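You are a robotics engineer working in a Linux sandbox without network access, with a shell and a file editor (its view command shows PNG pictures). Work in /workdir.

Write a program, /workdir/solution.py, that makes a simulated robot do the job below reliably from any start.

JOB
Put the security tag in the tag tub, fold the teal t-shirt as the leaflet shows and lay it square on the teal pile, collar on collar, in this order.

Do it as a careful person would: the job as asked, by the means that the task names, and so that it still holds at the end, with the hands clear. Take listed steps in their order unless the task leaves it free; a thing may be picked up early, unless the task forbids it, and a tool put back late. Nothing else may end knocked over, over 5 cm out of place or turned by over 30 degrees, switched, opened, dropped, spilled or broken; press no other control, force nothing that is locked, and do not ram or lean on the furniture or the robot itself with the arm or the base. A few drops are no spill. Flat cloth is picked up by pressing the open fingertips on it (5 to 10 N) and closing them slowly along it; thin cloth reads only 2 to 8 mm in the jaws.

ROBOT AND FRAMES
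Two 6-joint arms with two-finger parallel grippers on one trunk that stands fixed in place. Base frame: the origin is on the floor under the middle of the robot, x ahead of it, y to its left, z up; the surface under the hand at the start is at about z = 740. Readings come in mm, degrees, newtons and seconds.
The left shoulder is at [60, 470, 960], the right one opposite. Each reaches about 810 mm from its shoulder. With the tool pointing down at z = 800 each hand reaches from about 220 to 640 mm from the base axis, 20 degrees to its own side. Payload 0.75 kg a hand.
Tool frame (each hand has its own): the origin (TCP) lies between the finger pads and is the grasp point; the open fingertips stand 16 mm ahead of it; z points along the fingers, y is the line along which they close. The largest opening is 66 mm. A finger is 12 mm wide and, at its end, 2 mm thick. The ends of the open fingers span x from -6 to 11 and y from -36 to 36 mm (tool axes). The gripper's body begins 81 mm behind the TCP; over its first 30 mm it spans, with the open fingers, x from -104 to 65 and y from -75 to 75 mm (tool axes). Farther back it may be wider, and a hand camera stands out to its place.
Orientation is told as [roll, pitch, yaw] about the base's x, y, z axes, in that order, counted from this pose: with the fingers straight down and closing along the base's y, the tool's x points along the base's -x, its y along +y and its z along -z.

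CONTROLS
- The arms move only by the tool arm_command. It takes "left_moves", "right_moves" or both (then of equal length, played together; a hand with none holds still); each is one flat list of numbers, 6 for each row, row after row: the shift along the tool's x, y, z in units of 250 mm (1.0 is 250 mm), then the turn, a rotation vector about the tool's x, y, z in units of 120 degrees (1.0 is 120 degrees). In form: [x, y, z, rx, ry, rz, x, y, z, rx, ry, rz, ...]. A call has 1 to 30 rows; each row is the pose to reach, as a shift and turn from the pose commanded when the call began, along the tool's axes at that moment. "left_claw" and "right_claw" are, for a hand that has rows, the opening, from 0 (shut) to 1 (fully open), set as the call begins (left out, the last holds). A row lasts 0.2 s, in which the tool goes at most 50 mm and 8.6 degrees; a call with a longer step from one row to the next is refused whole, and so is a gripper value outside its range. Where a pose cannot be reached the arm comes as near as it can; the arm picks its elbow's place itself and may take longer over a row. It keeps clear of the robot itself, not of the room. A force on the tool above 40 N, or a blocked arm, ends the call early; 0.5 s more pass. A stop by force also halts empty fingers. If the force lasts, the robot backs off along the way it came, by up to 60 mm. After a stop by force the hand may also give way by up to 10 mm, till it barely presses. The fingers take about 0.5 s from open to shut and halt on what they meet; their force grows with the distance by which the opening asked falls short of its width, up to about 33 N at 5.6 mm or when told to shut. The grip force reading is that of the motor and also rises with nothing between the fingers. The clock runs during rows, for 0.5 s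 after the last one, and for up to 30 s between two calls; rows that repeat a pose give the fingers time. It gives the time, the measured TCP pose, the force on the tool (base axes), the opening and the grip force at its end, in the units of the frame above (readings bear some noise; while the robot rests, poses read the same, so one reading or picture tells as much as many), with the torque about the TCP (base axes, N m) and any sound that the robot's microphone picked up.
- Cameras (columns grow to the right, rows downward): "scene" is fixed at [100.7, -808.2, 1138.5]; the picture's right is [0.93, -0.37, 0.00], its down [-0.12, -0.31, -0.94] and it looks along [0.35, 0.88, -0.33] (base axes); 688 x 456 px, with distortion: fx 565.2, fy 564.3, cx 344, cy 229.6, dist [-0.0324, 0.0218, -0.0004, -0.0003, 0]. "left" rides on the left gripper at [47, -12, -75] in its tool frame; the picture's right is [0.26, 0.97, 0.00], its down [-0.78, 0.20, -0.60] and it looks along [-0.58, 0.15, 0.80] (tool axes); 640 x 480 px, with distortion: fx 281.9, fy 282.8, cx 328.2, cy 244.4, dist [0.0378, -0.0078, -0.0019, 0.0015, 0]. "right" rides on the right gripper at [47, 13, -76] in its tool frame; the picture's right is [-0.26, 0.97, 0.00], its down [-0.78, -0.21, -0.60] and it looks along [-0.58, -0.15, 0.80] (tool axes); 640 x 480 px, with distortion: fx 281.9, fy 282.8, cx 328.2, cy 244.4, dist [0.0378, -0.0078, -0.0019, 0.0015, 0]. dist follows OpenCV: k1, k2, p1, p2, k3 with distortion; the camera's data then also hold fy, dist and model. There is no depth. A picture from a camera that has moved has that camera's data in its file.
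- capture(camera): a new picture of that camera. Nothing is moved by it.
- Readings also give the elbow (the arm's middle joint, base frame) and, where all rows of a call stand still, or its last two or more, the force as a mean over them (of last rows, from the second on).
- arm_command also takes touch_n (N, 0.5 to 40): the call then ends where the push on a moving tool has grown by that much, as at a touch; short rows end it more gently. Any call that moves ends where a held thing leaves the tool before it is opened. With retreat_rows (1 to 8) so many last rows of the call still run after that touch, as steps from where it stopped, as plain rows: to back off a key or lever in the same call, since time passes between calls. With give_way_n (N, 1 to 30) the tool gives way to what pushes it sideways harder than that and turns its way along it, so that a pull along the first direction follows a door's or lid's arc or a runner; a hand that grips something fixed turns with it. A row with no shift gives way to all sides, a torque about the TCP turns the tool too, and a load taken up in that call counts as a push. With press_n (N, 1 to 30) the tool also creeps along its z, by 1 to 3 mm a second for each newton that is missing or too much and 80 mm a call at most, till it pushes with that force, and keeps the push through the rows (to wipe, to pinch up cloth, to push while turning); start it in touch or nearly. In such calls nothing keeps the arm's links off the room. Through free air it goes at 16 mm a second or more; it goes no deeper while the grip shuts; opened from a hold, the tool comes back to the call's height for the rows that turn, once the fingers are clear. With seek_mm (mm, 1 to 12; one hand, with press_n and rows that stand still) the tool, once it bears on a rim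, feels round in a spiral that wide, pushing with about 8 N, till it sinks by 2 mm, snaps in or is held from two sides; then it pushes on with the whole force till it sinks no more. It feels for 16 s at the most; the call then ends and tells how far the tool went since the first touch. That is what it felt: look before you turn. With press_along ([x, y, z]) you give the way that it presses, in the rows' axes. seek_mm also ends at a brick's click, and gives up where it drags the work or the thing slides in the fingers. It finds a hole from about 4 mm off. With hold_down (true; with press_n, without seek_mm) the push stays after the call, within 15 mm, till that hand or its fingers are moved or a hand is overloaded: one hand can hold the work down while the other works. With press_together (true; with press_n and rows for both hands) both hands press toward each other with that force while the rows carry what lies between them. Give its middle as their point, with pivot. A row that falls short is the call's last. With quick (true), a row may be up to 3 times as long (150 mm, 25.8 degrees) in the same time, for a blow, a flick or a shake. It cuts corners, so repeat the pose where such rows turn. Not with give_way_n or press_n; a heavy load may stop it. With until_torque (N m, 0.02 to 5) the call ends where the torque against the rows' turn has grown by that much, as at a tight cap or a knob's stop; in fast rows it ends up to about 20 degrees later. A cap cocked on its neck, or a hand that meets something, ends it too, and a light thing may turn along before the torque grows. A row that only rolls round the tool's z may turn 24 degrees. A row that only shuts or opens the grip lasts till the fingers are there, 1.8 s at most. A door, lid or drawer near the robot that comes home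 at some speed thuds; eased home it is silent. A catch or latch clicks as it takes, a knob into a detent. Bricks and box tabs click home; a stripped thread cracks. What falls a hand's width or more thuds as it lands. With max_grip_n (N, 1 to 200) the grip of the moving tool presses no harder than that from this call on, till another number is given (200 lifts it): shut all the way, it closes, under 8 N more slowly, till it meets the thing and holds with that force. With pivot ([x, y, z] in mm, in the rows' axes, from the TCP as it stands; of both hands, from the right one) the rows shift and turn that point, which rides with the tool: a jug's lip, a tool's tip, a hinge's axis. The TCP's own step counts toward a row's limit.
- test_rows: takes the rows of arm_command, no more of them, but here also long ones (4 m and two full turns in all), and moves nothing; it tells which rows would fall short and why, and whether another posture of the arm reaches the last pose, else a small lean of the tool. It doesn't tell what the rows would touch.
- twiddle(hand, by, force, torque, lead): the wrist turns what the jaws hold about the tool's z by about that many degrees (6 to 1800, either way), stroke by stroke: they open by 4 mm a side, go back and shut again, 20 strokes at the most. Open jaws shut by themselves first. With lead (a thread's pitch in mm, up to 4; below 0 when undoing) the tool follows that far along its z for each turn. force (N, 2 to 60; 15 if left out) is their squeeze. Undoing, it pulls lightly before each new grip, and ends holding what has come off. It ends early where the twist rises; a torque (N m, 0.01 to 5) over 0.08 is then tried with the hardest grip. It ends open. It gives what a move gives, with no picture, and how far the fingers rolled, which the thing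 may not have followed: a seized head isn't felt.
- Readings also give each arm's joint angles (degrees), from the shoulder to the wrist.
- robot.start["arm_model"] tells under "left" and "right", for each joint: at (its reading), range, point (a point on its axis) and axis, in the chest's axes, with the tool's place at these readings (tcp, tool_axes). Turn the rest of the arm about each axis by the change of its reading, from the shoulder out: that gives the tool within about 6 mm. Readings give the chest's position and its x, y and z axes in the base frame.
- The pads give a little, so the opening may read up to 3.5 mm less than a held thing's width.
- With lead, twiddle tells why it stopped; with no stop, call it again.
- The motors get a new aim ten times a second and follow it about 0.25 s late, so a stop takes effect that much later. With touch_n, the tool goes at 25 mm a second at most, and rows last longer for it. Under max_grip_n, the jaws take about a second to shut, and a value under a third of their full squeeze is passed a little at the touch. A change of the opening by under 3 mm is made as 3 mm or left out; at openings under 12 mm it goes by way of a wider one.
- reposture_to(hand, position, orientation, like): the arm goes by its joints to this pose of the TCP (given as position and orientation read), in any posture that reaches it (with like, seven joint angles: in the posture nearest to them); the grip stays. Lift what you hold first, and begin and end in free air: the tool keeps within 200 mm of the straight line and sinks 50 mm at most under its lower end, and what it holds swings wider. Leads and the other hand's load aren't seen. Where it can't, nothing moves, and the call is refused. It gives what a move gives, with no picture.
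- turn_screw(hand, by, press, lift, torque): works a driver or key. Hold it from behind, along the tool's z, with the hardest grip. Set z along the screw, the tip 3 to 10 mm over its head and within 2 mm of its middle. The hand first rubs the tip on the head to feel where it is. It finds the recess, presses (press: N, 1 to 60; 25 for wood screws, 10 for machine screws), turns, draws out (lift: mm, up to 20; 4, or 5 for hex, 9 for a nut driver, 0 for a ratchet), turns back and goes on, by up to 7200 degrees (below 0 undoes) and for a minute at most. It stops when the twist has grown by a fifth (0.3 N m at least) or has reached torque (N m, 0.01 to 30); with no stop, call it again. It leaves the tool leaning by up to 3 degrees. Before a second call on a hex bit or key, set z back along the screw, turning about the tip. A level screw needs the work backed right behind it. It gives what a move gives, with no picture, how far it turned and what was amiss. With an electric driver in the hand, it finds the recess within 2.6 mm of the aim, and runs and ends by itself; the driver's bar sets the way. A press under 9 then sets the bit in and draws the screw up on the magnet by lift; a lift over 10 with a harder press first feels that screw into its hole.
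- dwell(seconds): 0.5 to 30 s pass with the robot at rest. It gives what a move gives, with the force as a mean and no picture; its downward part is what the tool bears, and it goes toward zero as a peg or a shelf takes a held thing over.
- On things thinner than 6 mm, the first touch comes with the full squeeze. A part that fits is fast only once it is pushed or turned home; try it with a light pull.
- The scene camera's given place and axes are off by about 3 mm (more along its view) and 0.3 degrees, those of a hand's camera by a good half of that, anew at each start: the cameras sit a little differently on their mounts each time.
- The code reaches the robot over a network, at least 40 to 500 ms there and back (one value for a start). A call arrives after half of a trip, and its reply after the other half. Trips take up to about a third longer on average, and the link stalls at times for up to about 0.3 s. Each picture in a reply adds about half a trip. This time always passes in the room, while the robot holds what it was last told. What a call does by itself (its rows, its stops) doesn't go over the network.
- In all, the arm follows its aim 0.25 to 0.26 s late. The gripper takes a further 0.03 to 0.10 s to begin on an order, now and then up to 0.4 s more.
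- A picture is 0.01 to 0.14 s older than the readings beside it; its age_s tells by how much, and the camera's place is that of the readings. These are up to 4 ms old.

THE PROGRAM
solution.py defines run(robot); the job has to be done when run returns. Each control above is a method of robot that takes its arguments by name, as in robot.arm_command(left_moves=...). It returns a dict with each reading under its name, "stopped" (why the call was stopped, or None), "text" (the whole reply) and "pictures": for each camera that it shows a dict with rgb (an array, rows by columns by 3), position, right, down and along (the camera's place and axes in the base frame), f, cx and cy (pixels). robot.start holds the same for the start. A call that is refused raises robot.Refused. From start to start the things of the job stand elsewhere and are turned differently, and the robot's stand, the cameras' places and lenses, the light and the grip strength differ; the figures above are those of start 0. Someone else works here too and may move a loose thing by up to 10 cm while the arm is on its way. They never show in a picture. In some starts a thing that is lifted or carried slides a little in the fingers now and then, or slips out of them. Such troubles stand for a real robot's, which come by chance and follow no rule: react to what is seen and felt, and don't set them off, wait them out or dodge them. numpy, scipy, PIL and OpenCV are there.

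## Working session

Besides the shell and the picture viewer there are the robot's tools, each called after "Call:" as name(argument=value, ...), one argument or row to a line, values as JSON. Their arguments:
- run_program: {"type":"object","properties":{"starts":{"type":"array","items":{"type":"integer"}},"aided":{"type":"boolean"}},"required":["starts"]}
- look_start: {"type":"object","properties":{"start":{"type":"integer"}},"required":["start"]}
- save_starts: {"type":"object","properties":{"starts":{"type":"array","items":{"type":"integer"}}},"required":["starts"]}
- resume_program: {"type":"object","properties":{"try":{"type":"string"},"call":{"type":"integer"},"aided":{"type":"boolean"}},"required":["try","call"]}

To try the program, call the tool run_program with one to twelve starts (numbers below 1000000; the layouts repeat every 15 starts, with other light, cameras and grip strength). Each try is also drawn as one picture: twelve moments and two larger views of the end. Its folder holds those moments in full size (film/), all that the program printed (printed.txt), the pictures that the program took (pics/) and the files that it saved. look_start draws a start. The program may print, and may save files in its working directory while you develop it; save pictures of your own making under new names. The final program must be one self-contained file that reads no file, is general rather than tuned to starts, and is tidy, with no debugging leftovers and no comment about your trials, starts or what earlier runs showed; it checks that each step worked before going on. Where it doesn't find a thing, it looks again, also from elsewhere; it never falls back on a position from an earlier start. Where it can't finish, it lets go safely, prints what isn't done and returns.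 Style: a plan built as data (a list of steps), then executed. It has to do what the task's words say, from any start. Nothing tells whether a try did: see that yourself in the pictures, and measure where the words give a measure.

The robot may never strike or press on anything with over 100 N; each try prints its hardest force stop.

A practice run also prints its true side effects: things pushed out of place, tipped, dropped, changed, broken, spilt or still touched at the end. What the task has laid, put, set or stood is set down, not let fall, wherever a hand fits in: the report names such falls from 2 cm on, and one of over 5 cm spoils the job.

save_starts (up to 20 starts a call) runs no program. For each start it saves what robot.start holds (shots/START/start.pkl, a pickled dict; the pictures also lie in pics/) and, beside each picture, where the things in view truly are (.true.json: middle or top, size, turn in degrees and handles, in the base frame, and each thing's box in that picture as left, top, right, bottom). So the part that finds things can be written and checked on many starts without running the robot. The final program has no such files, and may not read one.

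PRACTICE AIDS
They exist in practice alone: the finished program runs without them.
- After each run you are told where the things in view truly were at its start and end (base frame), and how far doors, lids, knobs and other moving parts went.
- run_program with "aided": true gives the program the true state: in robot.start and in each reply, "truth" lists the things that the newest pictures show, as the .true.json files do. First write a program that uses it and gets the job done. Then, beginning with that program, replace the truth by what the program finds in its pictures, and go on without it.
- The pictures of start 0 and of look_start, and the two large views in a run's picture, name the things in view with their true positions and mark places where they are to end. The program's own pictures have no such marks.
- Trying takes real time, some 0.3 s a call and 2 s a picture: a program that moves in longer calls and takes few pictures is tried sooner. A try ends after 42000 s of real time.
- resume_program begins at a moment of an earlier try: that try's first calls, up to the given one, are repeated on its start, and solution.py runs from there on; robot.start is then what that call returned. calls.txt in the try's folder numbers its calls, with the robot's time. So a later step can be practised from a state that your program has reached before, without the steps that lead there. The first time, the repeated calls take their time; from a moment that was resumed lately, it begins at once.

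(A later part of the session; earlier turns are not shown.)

View /workdir/dev/m0.png

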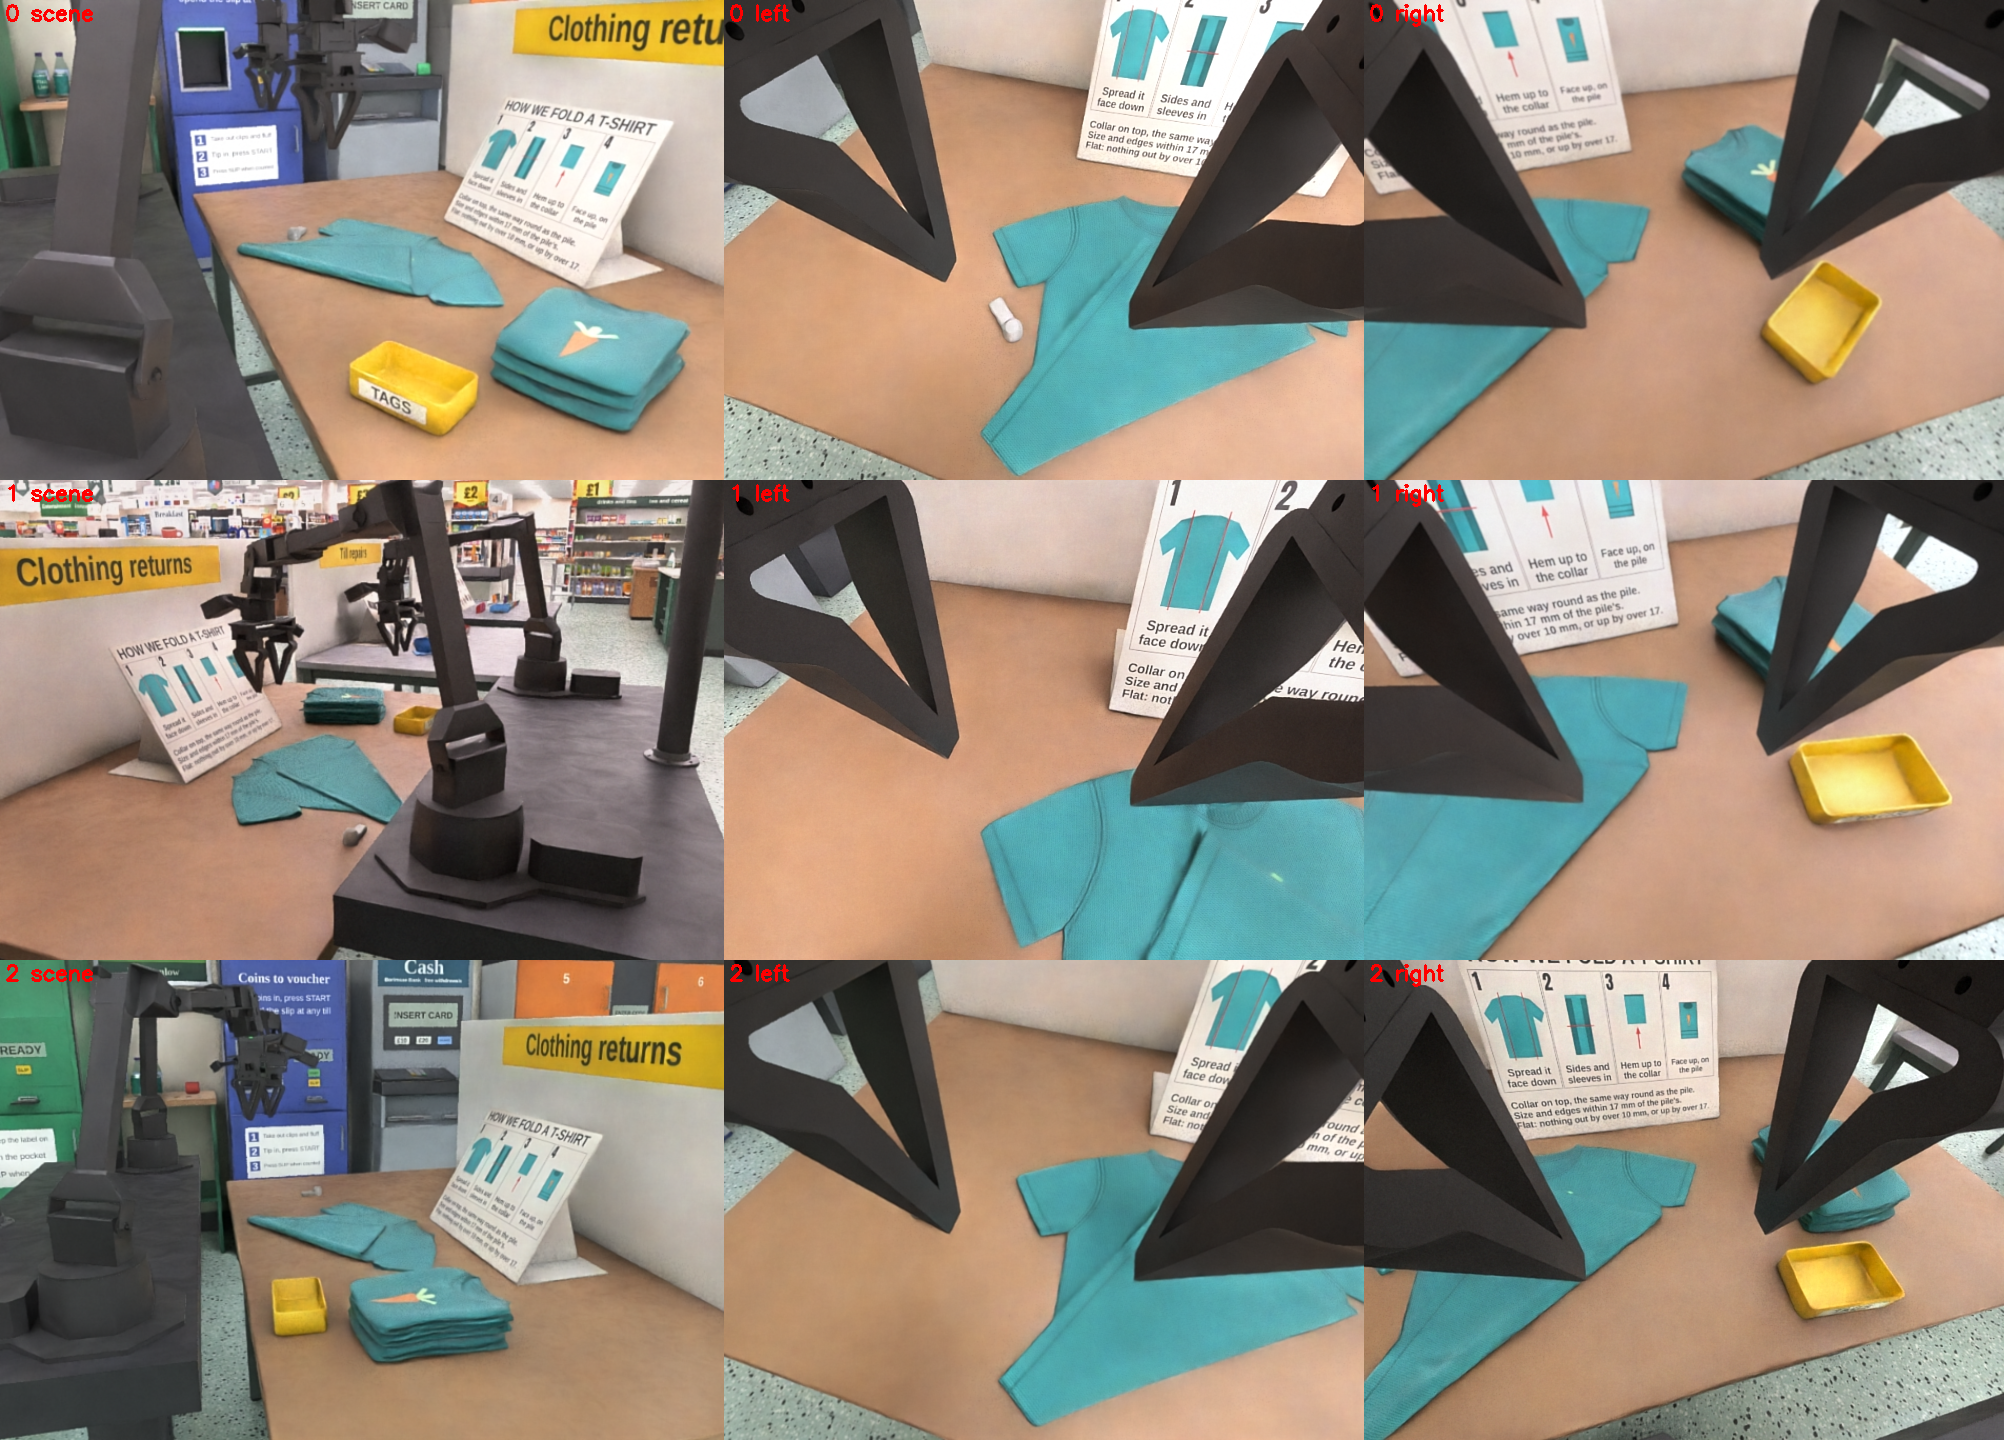

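View /workdir/dev/m1.png

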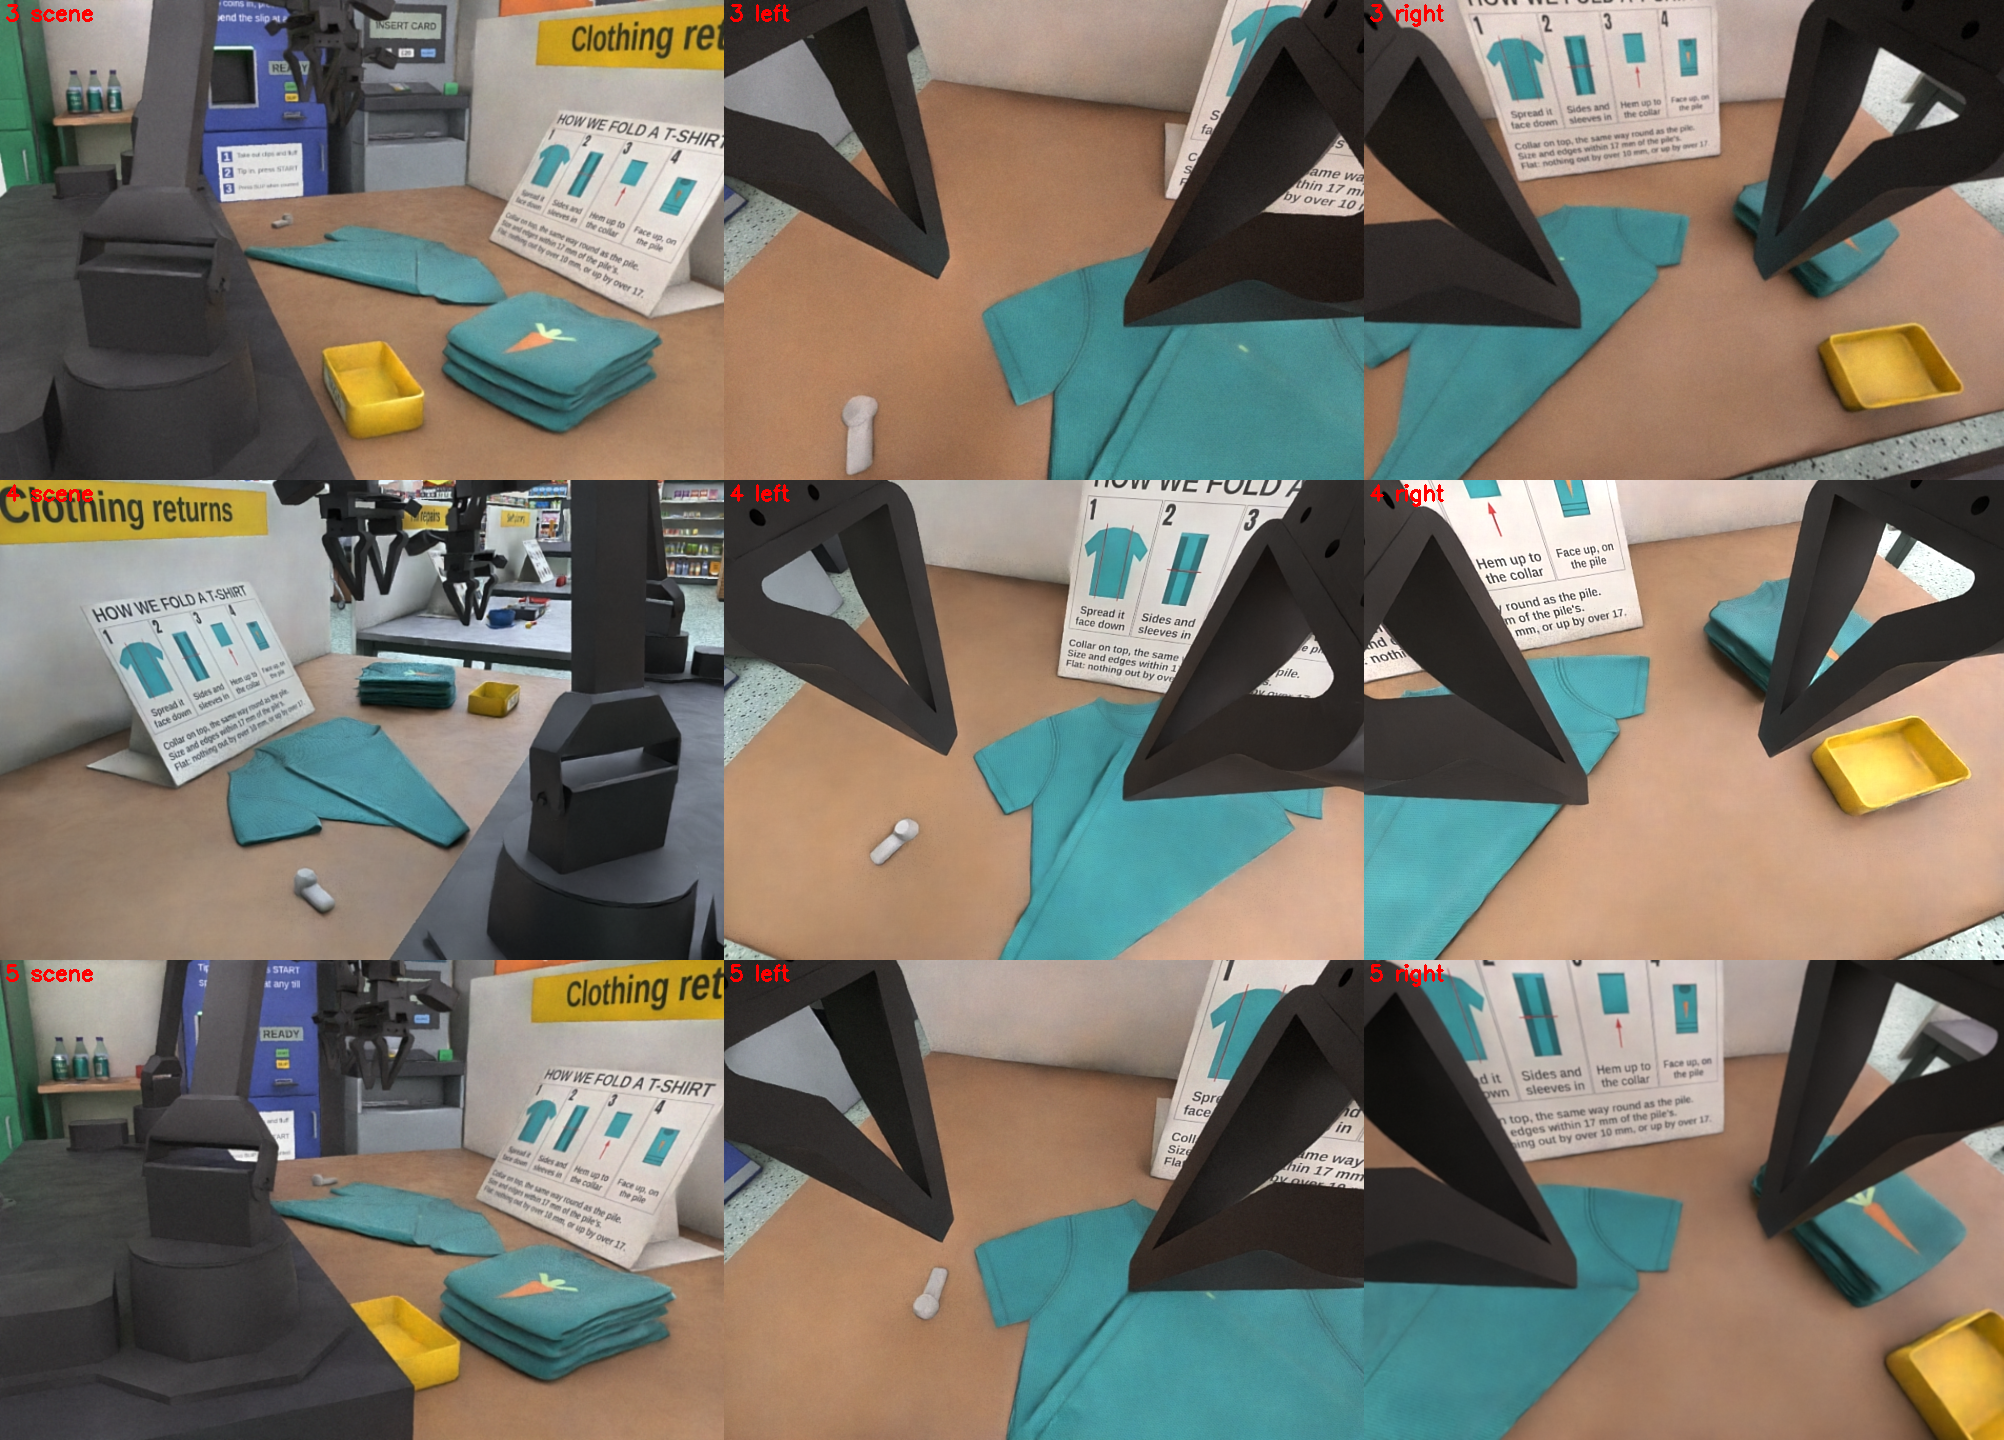

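View /workdir/dev/m2.png

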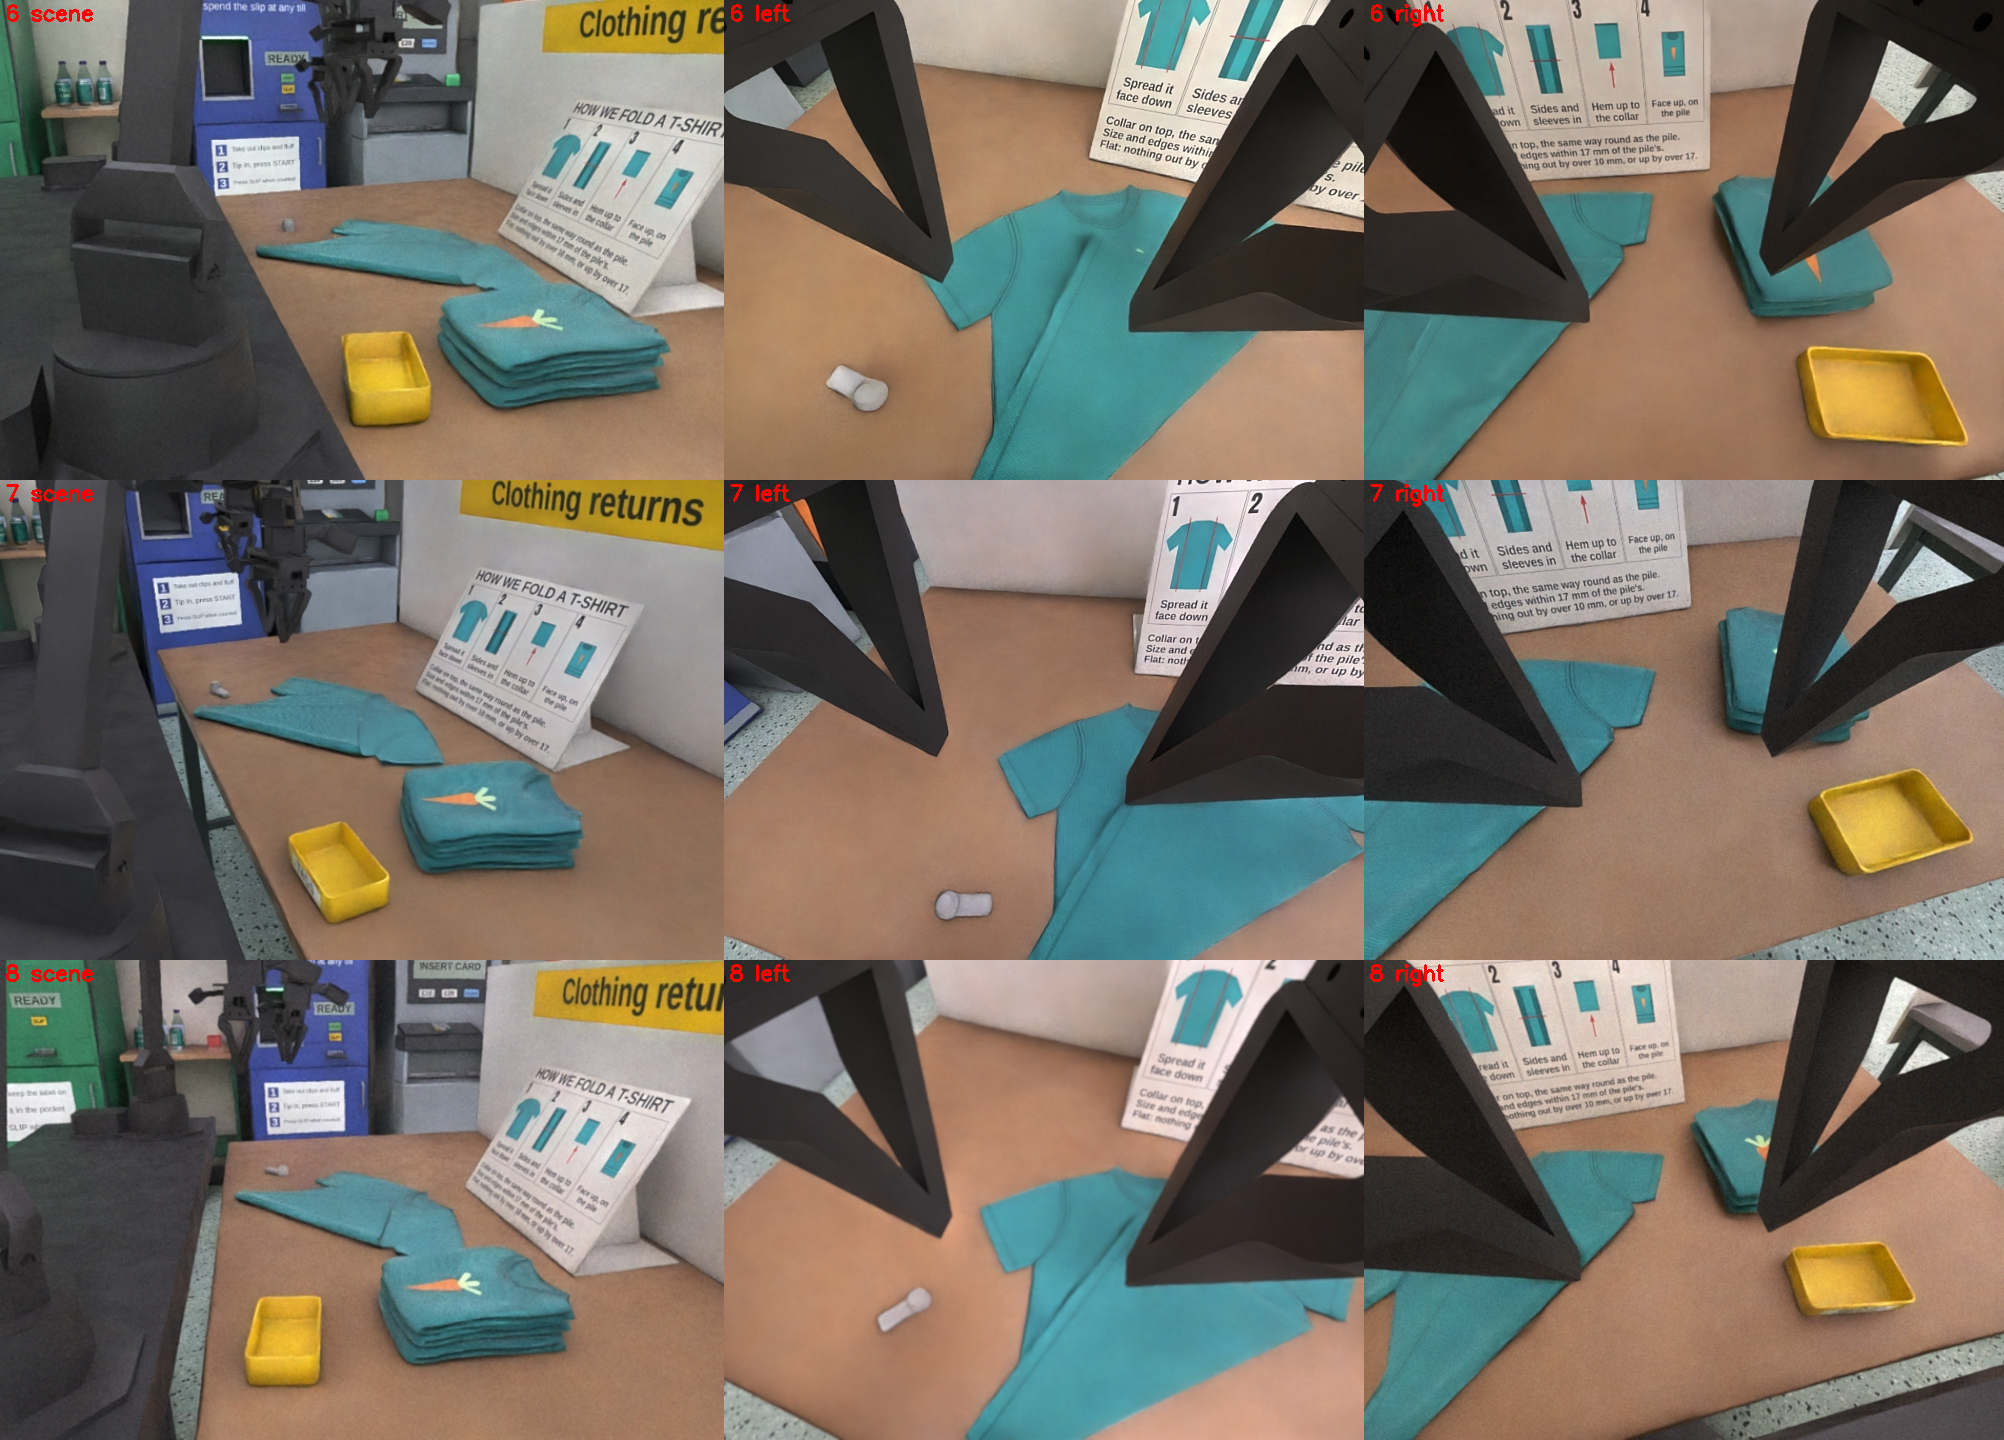

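```bash
cd /workdir; cat > dev/tr.py <<'E'
import json, pickle, numpy as np
for i in range(15):
    t=json.load(open(f'shots/{i}/pics/000_scene.true.json'))['things']
    s=pickle.load(open(f'shots/{i}/start.pkl','rb'))
    print('---',i,'cam',s['pictures']['scene']['position'],'f',s['pictures']['scene']['f'],s['pictures']['scene']['rgb'].shape,'L',s['left_position'],'R',s['right_position'], s['chest position'], s['pictures']['left']['f'])
    seen=0
    for x in t:
        if x['name']=='teal t-shirt': print('  shirt',x['centre'],'own',x['own_corners'],'neck',x['neck'],x['lies_open'],x['top_z'])
        elif x['name']=='folded teal t-shirt':
            seen+=1
            if seen==1: print('  pile',x['centre'],x['size'],x['yaw'],x['foot_top_z'])
        elif 'centre' in x: print('  ',x['name'],x['centre'],x['yaw'],x['size'], end='')
    print('  n',seen)
E
python3 dev/tr.py
```

```text
--- 0 cam [ 100.7 -808.2 1138.5] f 565.2 (456, 688, 3) L [353.0, 267.8, 1021.3] R [339.1, -95.1, 1020.4] [-0.0, -0.0, 960.0] 281.9
   security tag [411.0, 321.0, 751.0] -129.0 [60.0, 25.0, 23.0]  shirt [501.0, 142.0, 744.0] own [[294.0, 305.0, 745.0], [593.0, 162.0, 747.0], [618.0, -115.0, 743.0], [543.0, 382.0, 741.0]] neck [666.0, 147.0, 742.0] 0.75 758.0
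   tag tub [371.0, -288.0, 760.0] -61.0 [130.0, 80.0, 40.0]  pile [610.0, -310.0, 792.0] [189.0, 229.0, 21.0] -62.0 [782.0, 802.0]
  n 3
--- 1 cam [ -56.9 1140.5 1200.3] f 588.2 (456, 688, 3) L [444.9, 252.1, 979.8] R [332.9, -115.7, 982.7] [0.0, -0.0, 959.9] 281.9
   security tag [270.0, 297.0, 751.0] 86.0 [60.0, 25.0, 23.0]  shirt [430.0, 76.0, 744.0] own [[225.0, 241.0, 746.0], [522.0, 95.0, 747.0], [544.0, -182.0, 743.0], [474.0, 316.0, 741.0]] neck [596.0, 79.0, 742.0] 0.75 758.0
   tag tub [343.0, -331.0, 760.0] -99.0 [130.0, 80.0, 40.0]  pile [566.0, -370.0, 792.0] [189.0, 229.0, 21.0] -75.0 [782.0, 802.0]
   folding leaflet [762.0, -4.0, 873.0] -89.0 [420.0, 193.0, 265.0]  n 3
--- 2 cam [  206.  -1229.   1182.6] f 588.2 (456, 688, 3) L [353.9, 221.9, 1005.2] R [278.1, -75.7, 1042.2] [-0.0, 0.0, 960.0] 281.9
   security tag [474.0, 412.0, 751.0] 11.0 [60.0, 25.0, 23.0]  shirt [499.0, 60.0, 744.0] own [[304.0, 239.0, 746.0], [592.0, 73.0, 747.0], [595.0, -205.0, 742.0], [559.0, 297.0, 741.0]] neck [664.0, 52.0, 742.0] 0.75 758.0
   tag tub [327.0, -330.0, 760.0] -95.0 [130.0, 80.0, 40.0]  n 0
--- 3 cam [  70.4 -876.5 1103.2] f 571.1 (456, 688, 3) L [417.5, 268.9, 993.6] R [283.6, -52.5, 1061.8] [0.0, -0.2, 960.0] 281.9
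   security tag [327.0, 425.0, 751.0] 36.0 [60.0, 25.0, 23.0]  shirt [442.0, 114.0, 744.0] own [[229.0, 269.0, 746.0], [533.0, 138.0, 747.0], [569.0, -137.0, 743.0], [474.0, 356.0, 741.0]] neck [607.0, 126.0, 742.0] 0.75 758.0
   tag tub [269.0, -329.0, 760.0] -92.0 [130.0, 80.0, 40.0]  pile [500.0, -337.0, 792.0] [189.0, 229.0, 21.0] -68.0 [782.0, 802.0]
  n 1
--- 4 cam [  41.6  852.2 1121. ] f 565.0 (456, 688, 3) L [362.0, 209.1, 1051.8] R [335.8, -107.1, 975.9] [0.1, 0.1, 960.0] 281.9
   security tag [333.0, 396.0, 751.0] -28.0 [60.0, 25.0, 23.0]  shirt [464.0, 99.0, 744.0] own [[240.0, 238.0, 746.0], [554.0, 129.0, 747.0], [609.0, -143.0, 743.0], [479.0, 343.0, 741.0]] neck [628.0, 122.0, 742.0] 0.75 758.0
   tag tub [350.0, -366.0, 760.0] -90.0 [130.0, 80.0, 40.0]  pile [555.0, -357.0, 792.0] [189.0, 229.0, 21.0] -73.0 [782.0, 802.0]
  n 3
--- 5 cam [  18.2 -942.2 1069.4] f 588.2 (456, 688, 3) L [374.0, 186.0, 1010.1] R [336.4, -104.5, 1005.1] [-0.1, -0.1, 960.1] 281.9
   security tag [388.0, 349.0, 751.0] -172.0 [60.0, 25.0, 23.0]  shirt [414.0, 80.0, 744.0] own [[212.0, 250.0, 746.0], [506.0, 97.0, 747.0], [522.0, -181.0, 743.0], [463.0, 318.0, 741.0]] neck [579.0, 79.0, 742.0] 0.75 758.0
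  pile [447.0, -402.0, 792.0] [189.0, 229.0, 21.0] -76.0 [782.0, 802.0]
   tag tub [242.0, -412.0, 760.0] -84.0 [130.0, 80.0, 40.0]   folding leaflet [738.0, -92.0, 873.0] -89.0 [420.0, 193.0, 265.0]  n 3
--- 6 cam [  69.8 -870.9 1088.1] f 588.2 (456, 688, 3) L [375.6, 181.9, 984.1] R [329.2, -126.3, 1028.7] [-0.0, 0.1, 960.0] 281.9
   security tag [329.0, 346.0, 751.0] -101.0 [60.0, 25.0, 23.0]  shirt [478.0, 105.0, 744.0] own [[244.0, 227.0, 746.0], [564.0, 141.0, 747.0], [640.0, -126.0, 743.0], [474.0, 349.0, 741.0]] neck [639.0, 140.0, 742.0] 0.75 758.0
   tag tub [282.0, -323.0, 760.0] -103.0 [130.0, 80.0, 40.0]  pile [491.0, -322.0, 792.0] [189.0, 229.0, 21.0] -93.0 [782.0, 802.0]
  n 3
--- 7 cam [ 113.5 -847.6 1205.3] f 548.9 (456, 688, 3) L [370.2, 257.9, 1037.8] R [340.4, -88.7, 1002.0] [0.1, 0.0, 959.7] 281.9
   security tag [335.0, 352.0, 751.0] 105.0 [60.0, 25.0, 23.0]  shirt [489.0, 132.0, 744.0] own [[277.0, 289.0, 746.0], [581.0, 155.0, 747.0], [613.0, -121.0, 742.0], [524.0, 374.0, 741.0]] neck [654.0, 142.0, 742.0] 0.75 758.0
   tag tub [326.0, -330.0, 760.0] -89.0 [130.0, 80.0, 40.0]  pile [558.0, -319.0, 792.0] [189.0, 229.0, 21.0] -107.0 [782.0, 802.0]
  n 3
--- 8 cam [ 277.9 -911.9 1149.4] f 539.1 (456, 688, 3) L [354.6, 221.3, 1029.2] R [270.1, -102.1, 1061.4] [0.1, -0.2, 959.9] 281.9
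   security tag [323.0, 376.0, 751.0] -35.0 [60.0, 25.0, 23.0]  shirt [462.0, 107.0, 744.0] own [[244.0, 255.0, 745.0], [553.0, 133.0, 747.0], [597.0, -142.0, 743.0], [487.0, 349.0, 741.0]] neck [627.0, 123.0, 742.0] 0.75 758.0
   tag tub [300.0, -336.0, 760.0] -99.0 [130.0, 80.0, 40.0]  pile [545.0, -309.0, 792.0] [189.0, 229.0, 21.0] -88.0 [782.0, 802.0]
  n 1
--- 9 cam [ -590.4 -1860.2  1616.6] f 588.2 (456, 688, 3) L [314.1, 164.4, 1034.1] R [274.9, -87.4, 1048.5] [-0.2, 0.1, 960.1] 281.9
   security tag [346.0, 301.0, 751.0] -79.0 [60.0, 25.0, 23.0]  shirt [431.0, 35.0, 744.0] own [[229.0, 204.0, 746.0], [524.0, 52.0, 747.0], [540.0, -226.0, 743.0], [481.0, 274.0, 741.0]] neck [597.0, 34.0, 742.0] 0.75 758.0
   tag tub [260.0, -351.0, 760.0] -85.0 [130.0, 80.0, 40.0]  pile [468.0, -371.0, 792.0] [189.0, 229.0, 21.0] -71.0 [782.0, 802.0]
  n 2
--- 10 cam [ 193.5  817.1 1076.9] f 580.9 (456, 688, 3) L [326.5, 136.9, 1031.0] R [362.6, -206.3, 994.2] [0.0, -0.1, 960.1] 281.9
   security tag [419.0, 319.0, 751.0] -7.0 [60.0, 25.0, 23.0]  shirt [434.0, -29.0, 744.0] own [[224.0, 129.0, 746.0], [526.0, -6.0, 747.0], [557.0, -283.0, 743.0], [470.0, 212.0, 741.0]] neck [600.0, -20.0, 742.0] 0.75 758.0
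   tag tub [305.0, -334.0, 760.0] -117.0 [130.0, 80.0, 40.0]  pile [526.0, -467.0, 792.0] [189.0, 229.0, 21.0] -96.0 [782.0, 802.0]
  n 3
--- 11 cam [ 125.5 1320.3 1262.6] f 588.2 (456, 688, 3) L [466.6, 360.3, 1014.5] R [281.4, -62.5, 1075.0] [0.2, 0.1, 960.0] 281.9
   security tag [233.0, 430.0, 751.0] 63.0 [60.0, 25.0, 23.0]  shirt [433.0, 118.0, 744.0] own [[203.0, 247.0, 744.0], [521.0, 152.0, 747.0], [585.0, -119.0, 743.0], [439.0, 362.0, 741.0]] neck [596.0, 147.0, 742.0] 0.75 758.0
   tag tub [236.0, -293.0, 760.0] -90.0 [130.0, 80.0, 40.0]  pile [433.0, -312.0, 792.0] [189.0, 229.0, 21.0] -90.0 [782.0, 802.0]
  n 3
--- 12 cam [ 204.6  817.2 1262.2] f 525.1 (456, 688, 3) L [333.2, 117.8, 1046.9] R [322.6, -144.0, 1015.2] [-0.1, 0.1, 960.2] 281.9
   security tag [410.0, 323.0, 751.0] 26.0 [60.0, 25.0, 23.0]  shirt [431.0, 1.0, 744.0] own [[221.0, 162.0, 745.0], [522.0, 23.0, 747.0], [551.0, -254.0, 743.0], [469.0, 242.0, 741.0]] neck [596.0, 8.0, 742.0] 0.75 758.0
   tag tub [264.0, -344.0, 760.0] -95.0 [130.0, 80.0, 40.0]  pile [482.0, -482.0, 792.0] [189.0, 229.0, 21.0] -73.0 [782.0, 802.0]
  n 2
--- 13 cam [ -41.3 -916.9 1211.7] f 510.5 (456, 688, 3) L [392.2, 142.5, 945.0] R [365.3, -203.2, 1016.7] [0.1, -0.1, 960.2] 281.9
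   security tag [369.0, 287.0, 751.0] -70.0 [60.0, 25.0, 23.0]  shirt [419.0, 25.0, 744.0] own [[209.0, 185.0, 746.0], [510.0, 47.0, 747.0], [539.0, -230.0, 743.0], [457.0, 266.0, 741.0]] neck [584.0, 33.0, 742.0] 0.76 758.0
  pile [460.0, -386.0, 792.0] [189.0, 229.0, 21.0] -95.0 [782.0, 802.0]
   tag tub [227.0, -449.0, 760.0] -94.0 [130.0, 80.0, 40.0]   folding leaflet [766.0, 49.0, 873.0] -94.0 [420.0, 193.0, 265.0]  n 3
--- 14 cam [ 156.9  864.  1265.4] f 498.2 (456, 688, 3) L [422.5, 324.1, 984.0] R [286.2, -29.4, 1046.6] [0.1, 0.1, 960.0] 281.9
   security tag [354.0, 405.0, 751.0] -120.0 [60.0, 25.0, 23.0]  shirt [443.0, 178.0, 744.0] own [[223.0, 324.0, 746.0], [533.0, 205.0, 747.0], [580.0, -69.0, 743.0], [465.0, 421.0, 741.0]] neck [608.0, 196.0, 742.0] 0.75 758.0
   folding leaflet [742.0, 157.0, 873.0] -97.0 [420.0, 193.0, 265.0]   tag tub [256.0, -289.0, 760.0] -67.0 [130.0, 80.0, 40.0]  pile [476.0, -328.0, 792.0] [189.0, 229.0, 21.0] -98.0 [782.0, 802.0]
  n 2
```

```bash
cd /workdir; cat > dev/z.py <<'E'
import pickle, numpy as np, cv2, sys
def L(i,c):
    s=pickle.load(open(f'shots/{i}/start.pkl','rb'))
    im=s['pictures'][c]['rgb'][:,:,::-1].copy()
    if c!='scene': im=im[::-1,::-1].copy()
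    return im
a=cv2.resize(L(2,'right')[0:190,80:380],None,fx=3.2,fy=3.2,interpolation=cv2.INTER_CUBIC)
b=cv2.resize(L(6,'left')[160:350,230:530],None,fx=3.2,fy=3.2,interpolation=cv2.INTER_CUBIC)
c=cv2.resize(L(0,'left')[160:350,230:530],None,fx=3.2,fy=3.2,interpolation=cv2.INTER_CUBIC)
d=cv2.resize(L(1,'left')[280:470,330:630],None,fx=3.2,fy=3.2,interpolation=cv2.INTER_CUBIC)
cv2.imwrite('dev/z.png',np.vstack([np.hstack([a,b]),np.hstack([c,d])]))
E
python3 dev/z.py
```

```text
(no output)
```

View /workdir/dev/z.png

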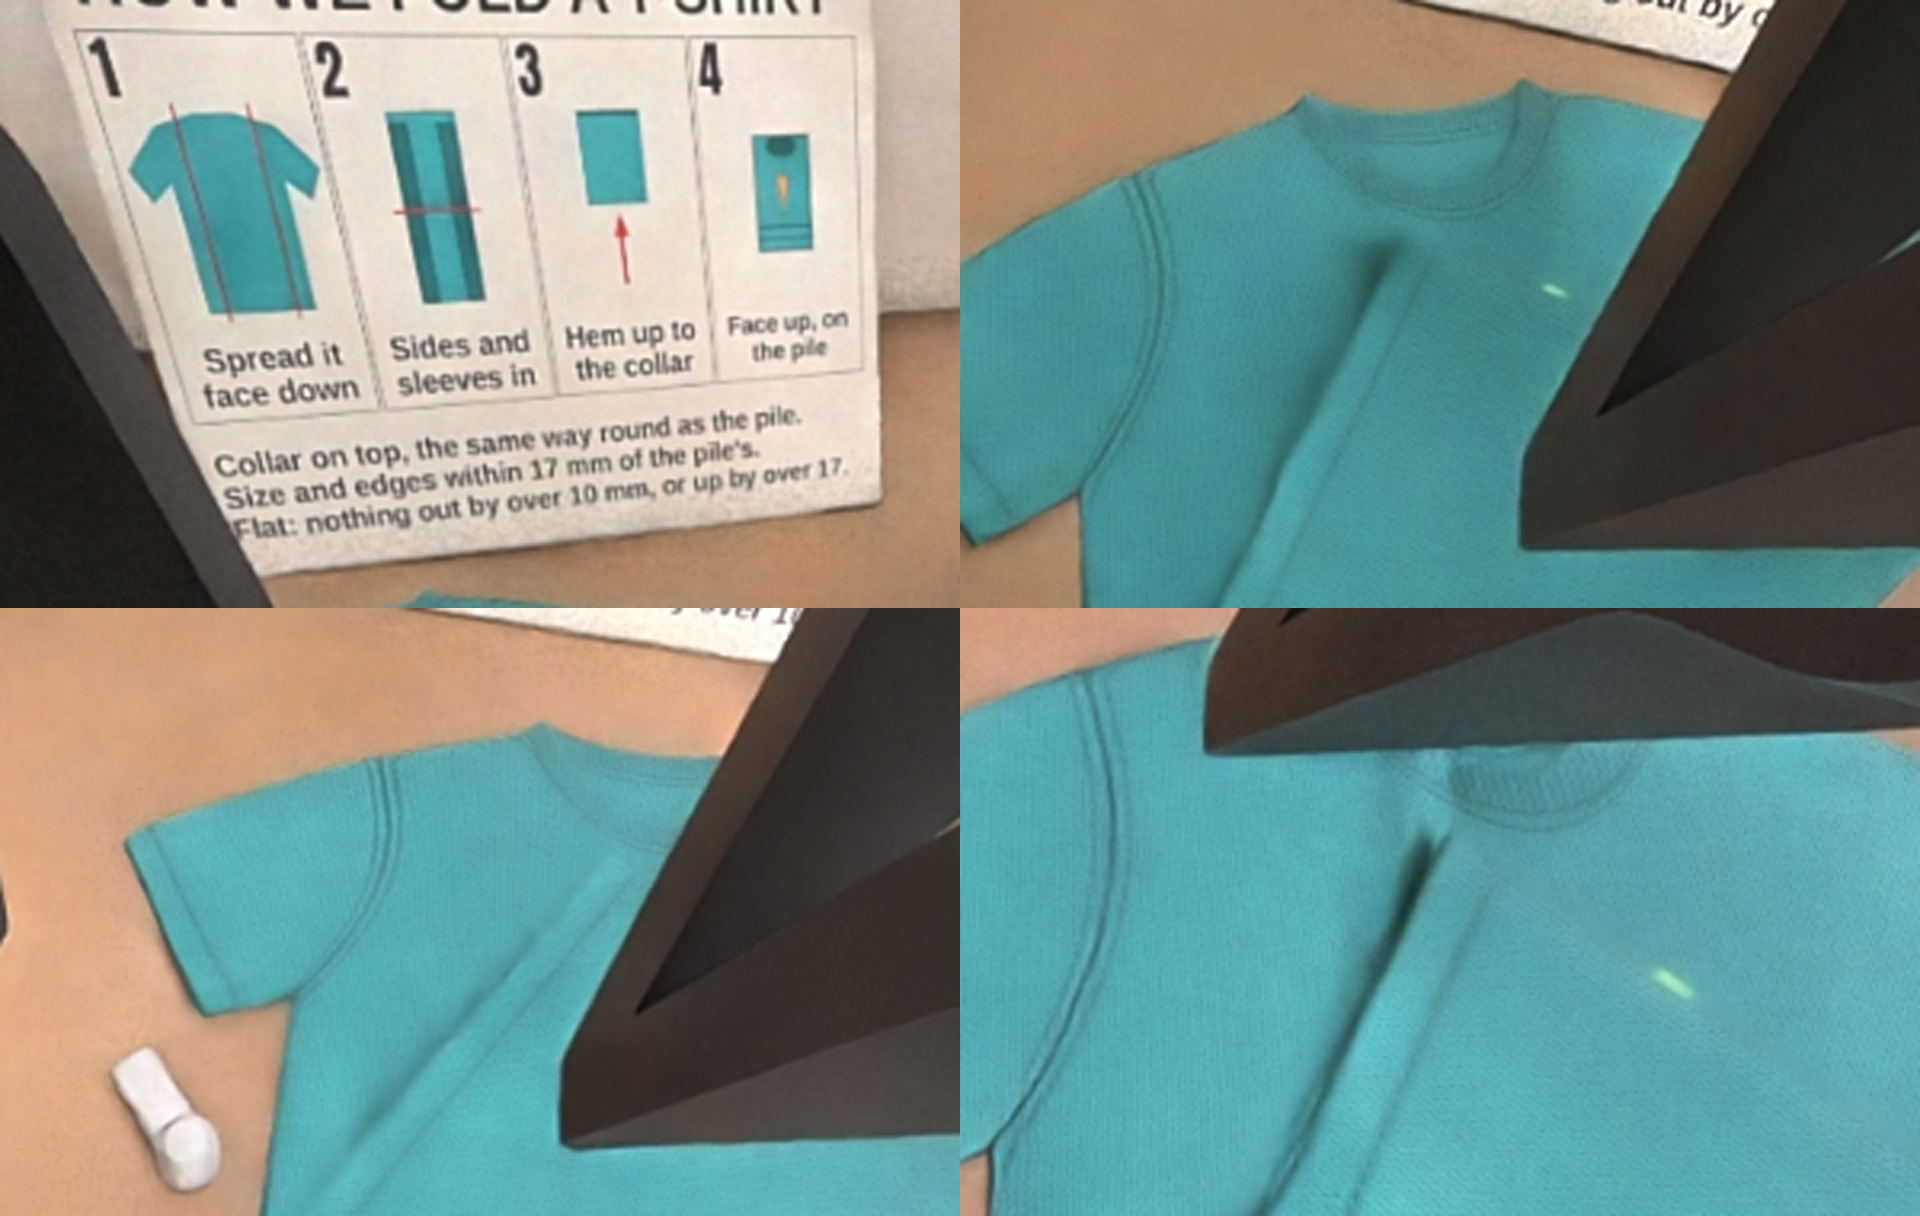

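```bash
cd /workdir; cat > dev/geo.py <<'E'
import pickle, numpy as np, cv2, json
def K(p): return np.array([[p['f'],0,p['cx']],[0,p['fy'],p['cy']],[0,0,1.]])
def RT(p): return np.array([p['right'],p['down'],p['along']],float), np.array(p['position'],float)
def proj(p,X,R=None,t=None):
    R0,t0=RT(p)
    R=R0 if R is None else R; t=t0 if t is None else t
    c=(np.asarray(X,float)-t)@R.T
    z=np.maximum(c[...,2],1e-3)
    x=c[...,0]/z; y=c[...,1]/z
    k1,k2,p1,p2,k3=p['dist']; r2=np.minimum(x*x+y*y,4)
    d=1+k1*r2+k2*r2*r2
    xd=x*d+2*p1*x*y+p2*(r2+2*x*x); yd=y*d+p1*(r2+2*y*y)+2*p2*x*y
    return np.stack([p['f']*xd+p['cx'],p['fy']*yd+p['cy']],-1)
def ortho(p,z=742,x0=100,x1=900,y0=-650,y1=650,s=1.,R=None,t=None):
    xs=np.arange(x1,x0,-1/s); ys=np.arange(y1,y0,-1/s)
    X,Y=np.meshgrid(xs,ys,indexing='ij')
    uv=proj(p,np.stack([X,Y,np.full_like(X,z)],-1),R,t).astype(np.float32)
    return cv2.remap(p['rgb'],uv[...,0],uv[...,1],cv2.INTER_LINEAR)
def start(i): return pickle.load(open(f'/workdir/shots/{i}/start.pkl','rb'))
def truth(i): return json.load(open(f'/workdir/shots/{i}/pics/000_scene.true.json'))['things']
E
cat > dev/o.py <<'E'
import sys; sys.path.insert(0,'dev')
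from geo import *
rows=[]
for i in [0,4,11]:
    s=start(i); ims=[]
    for c in ['scene','left','right']:
        sc=0.5
        im=ortho(s['pictures'][c],s=sc,x0=50,x1=950)[:,:,::-1].copy()
        for t in truth(i):
            pts=t.get('own_corners',[])+([t['neck']] if 'neck' in t else [])+([t['centre']] if 'centre' in t else [])
            for q in pts: cv2.circle(im,(int((650-q[1])*sc),int((950-q[0])*sc)),3,(0,0,255),-1)
        for x in range(100,950,100): cv2.line(im,(0,int((950-x)*sc)),(10,int((950-x)*sc)),(255,255,255)); cv2.putText(im,str(x),(12,int((950-x)*sc)),0,0.35,(255,255,255))
        ims.append(im)
    rows.append(np.hstack(ims))
cv2.imwrite('dev/z.png',np.vstack(rows))
E
python3 dev/o.py
```

```text
(no output)
```

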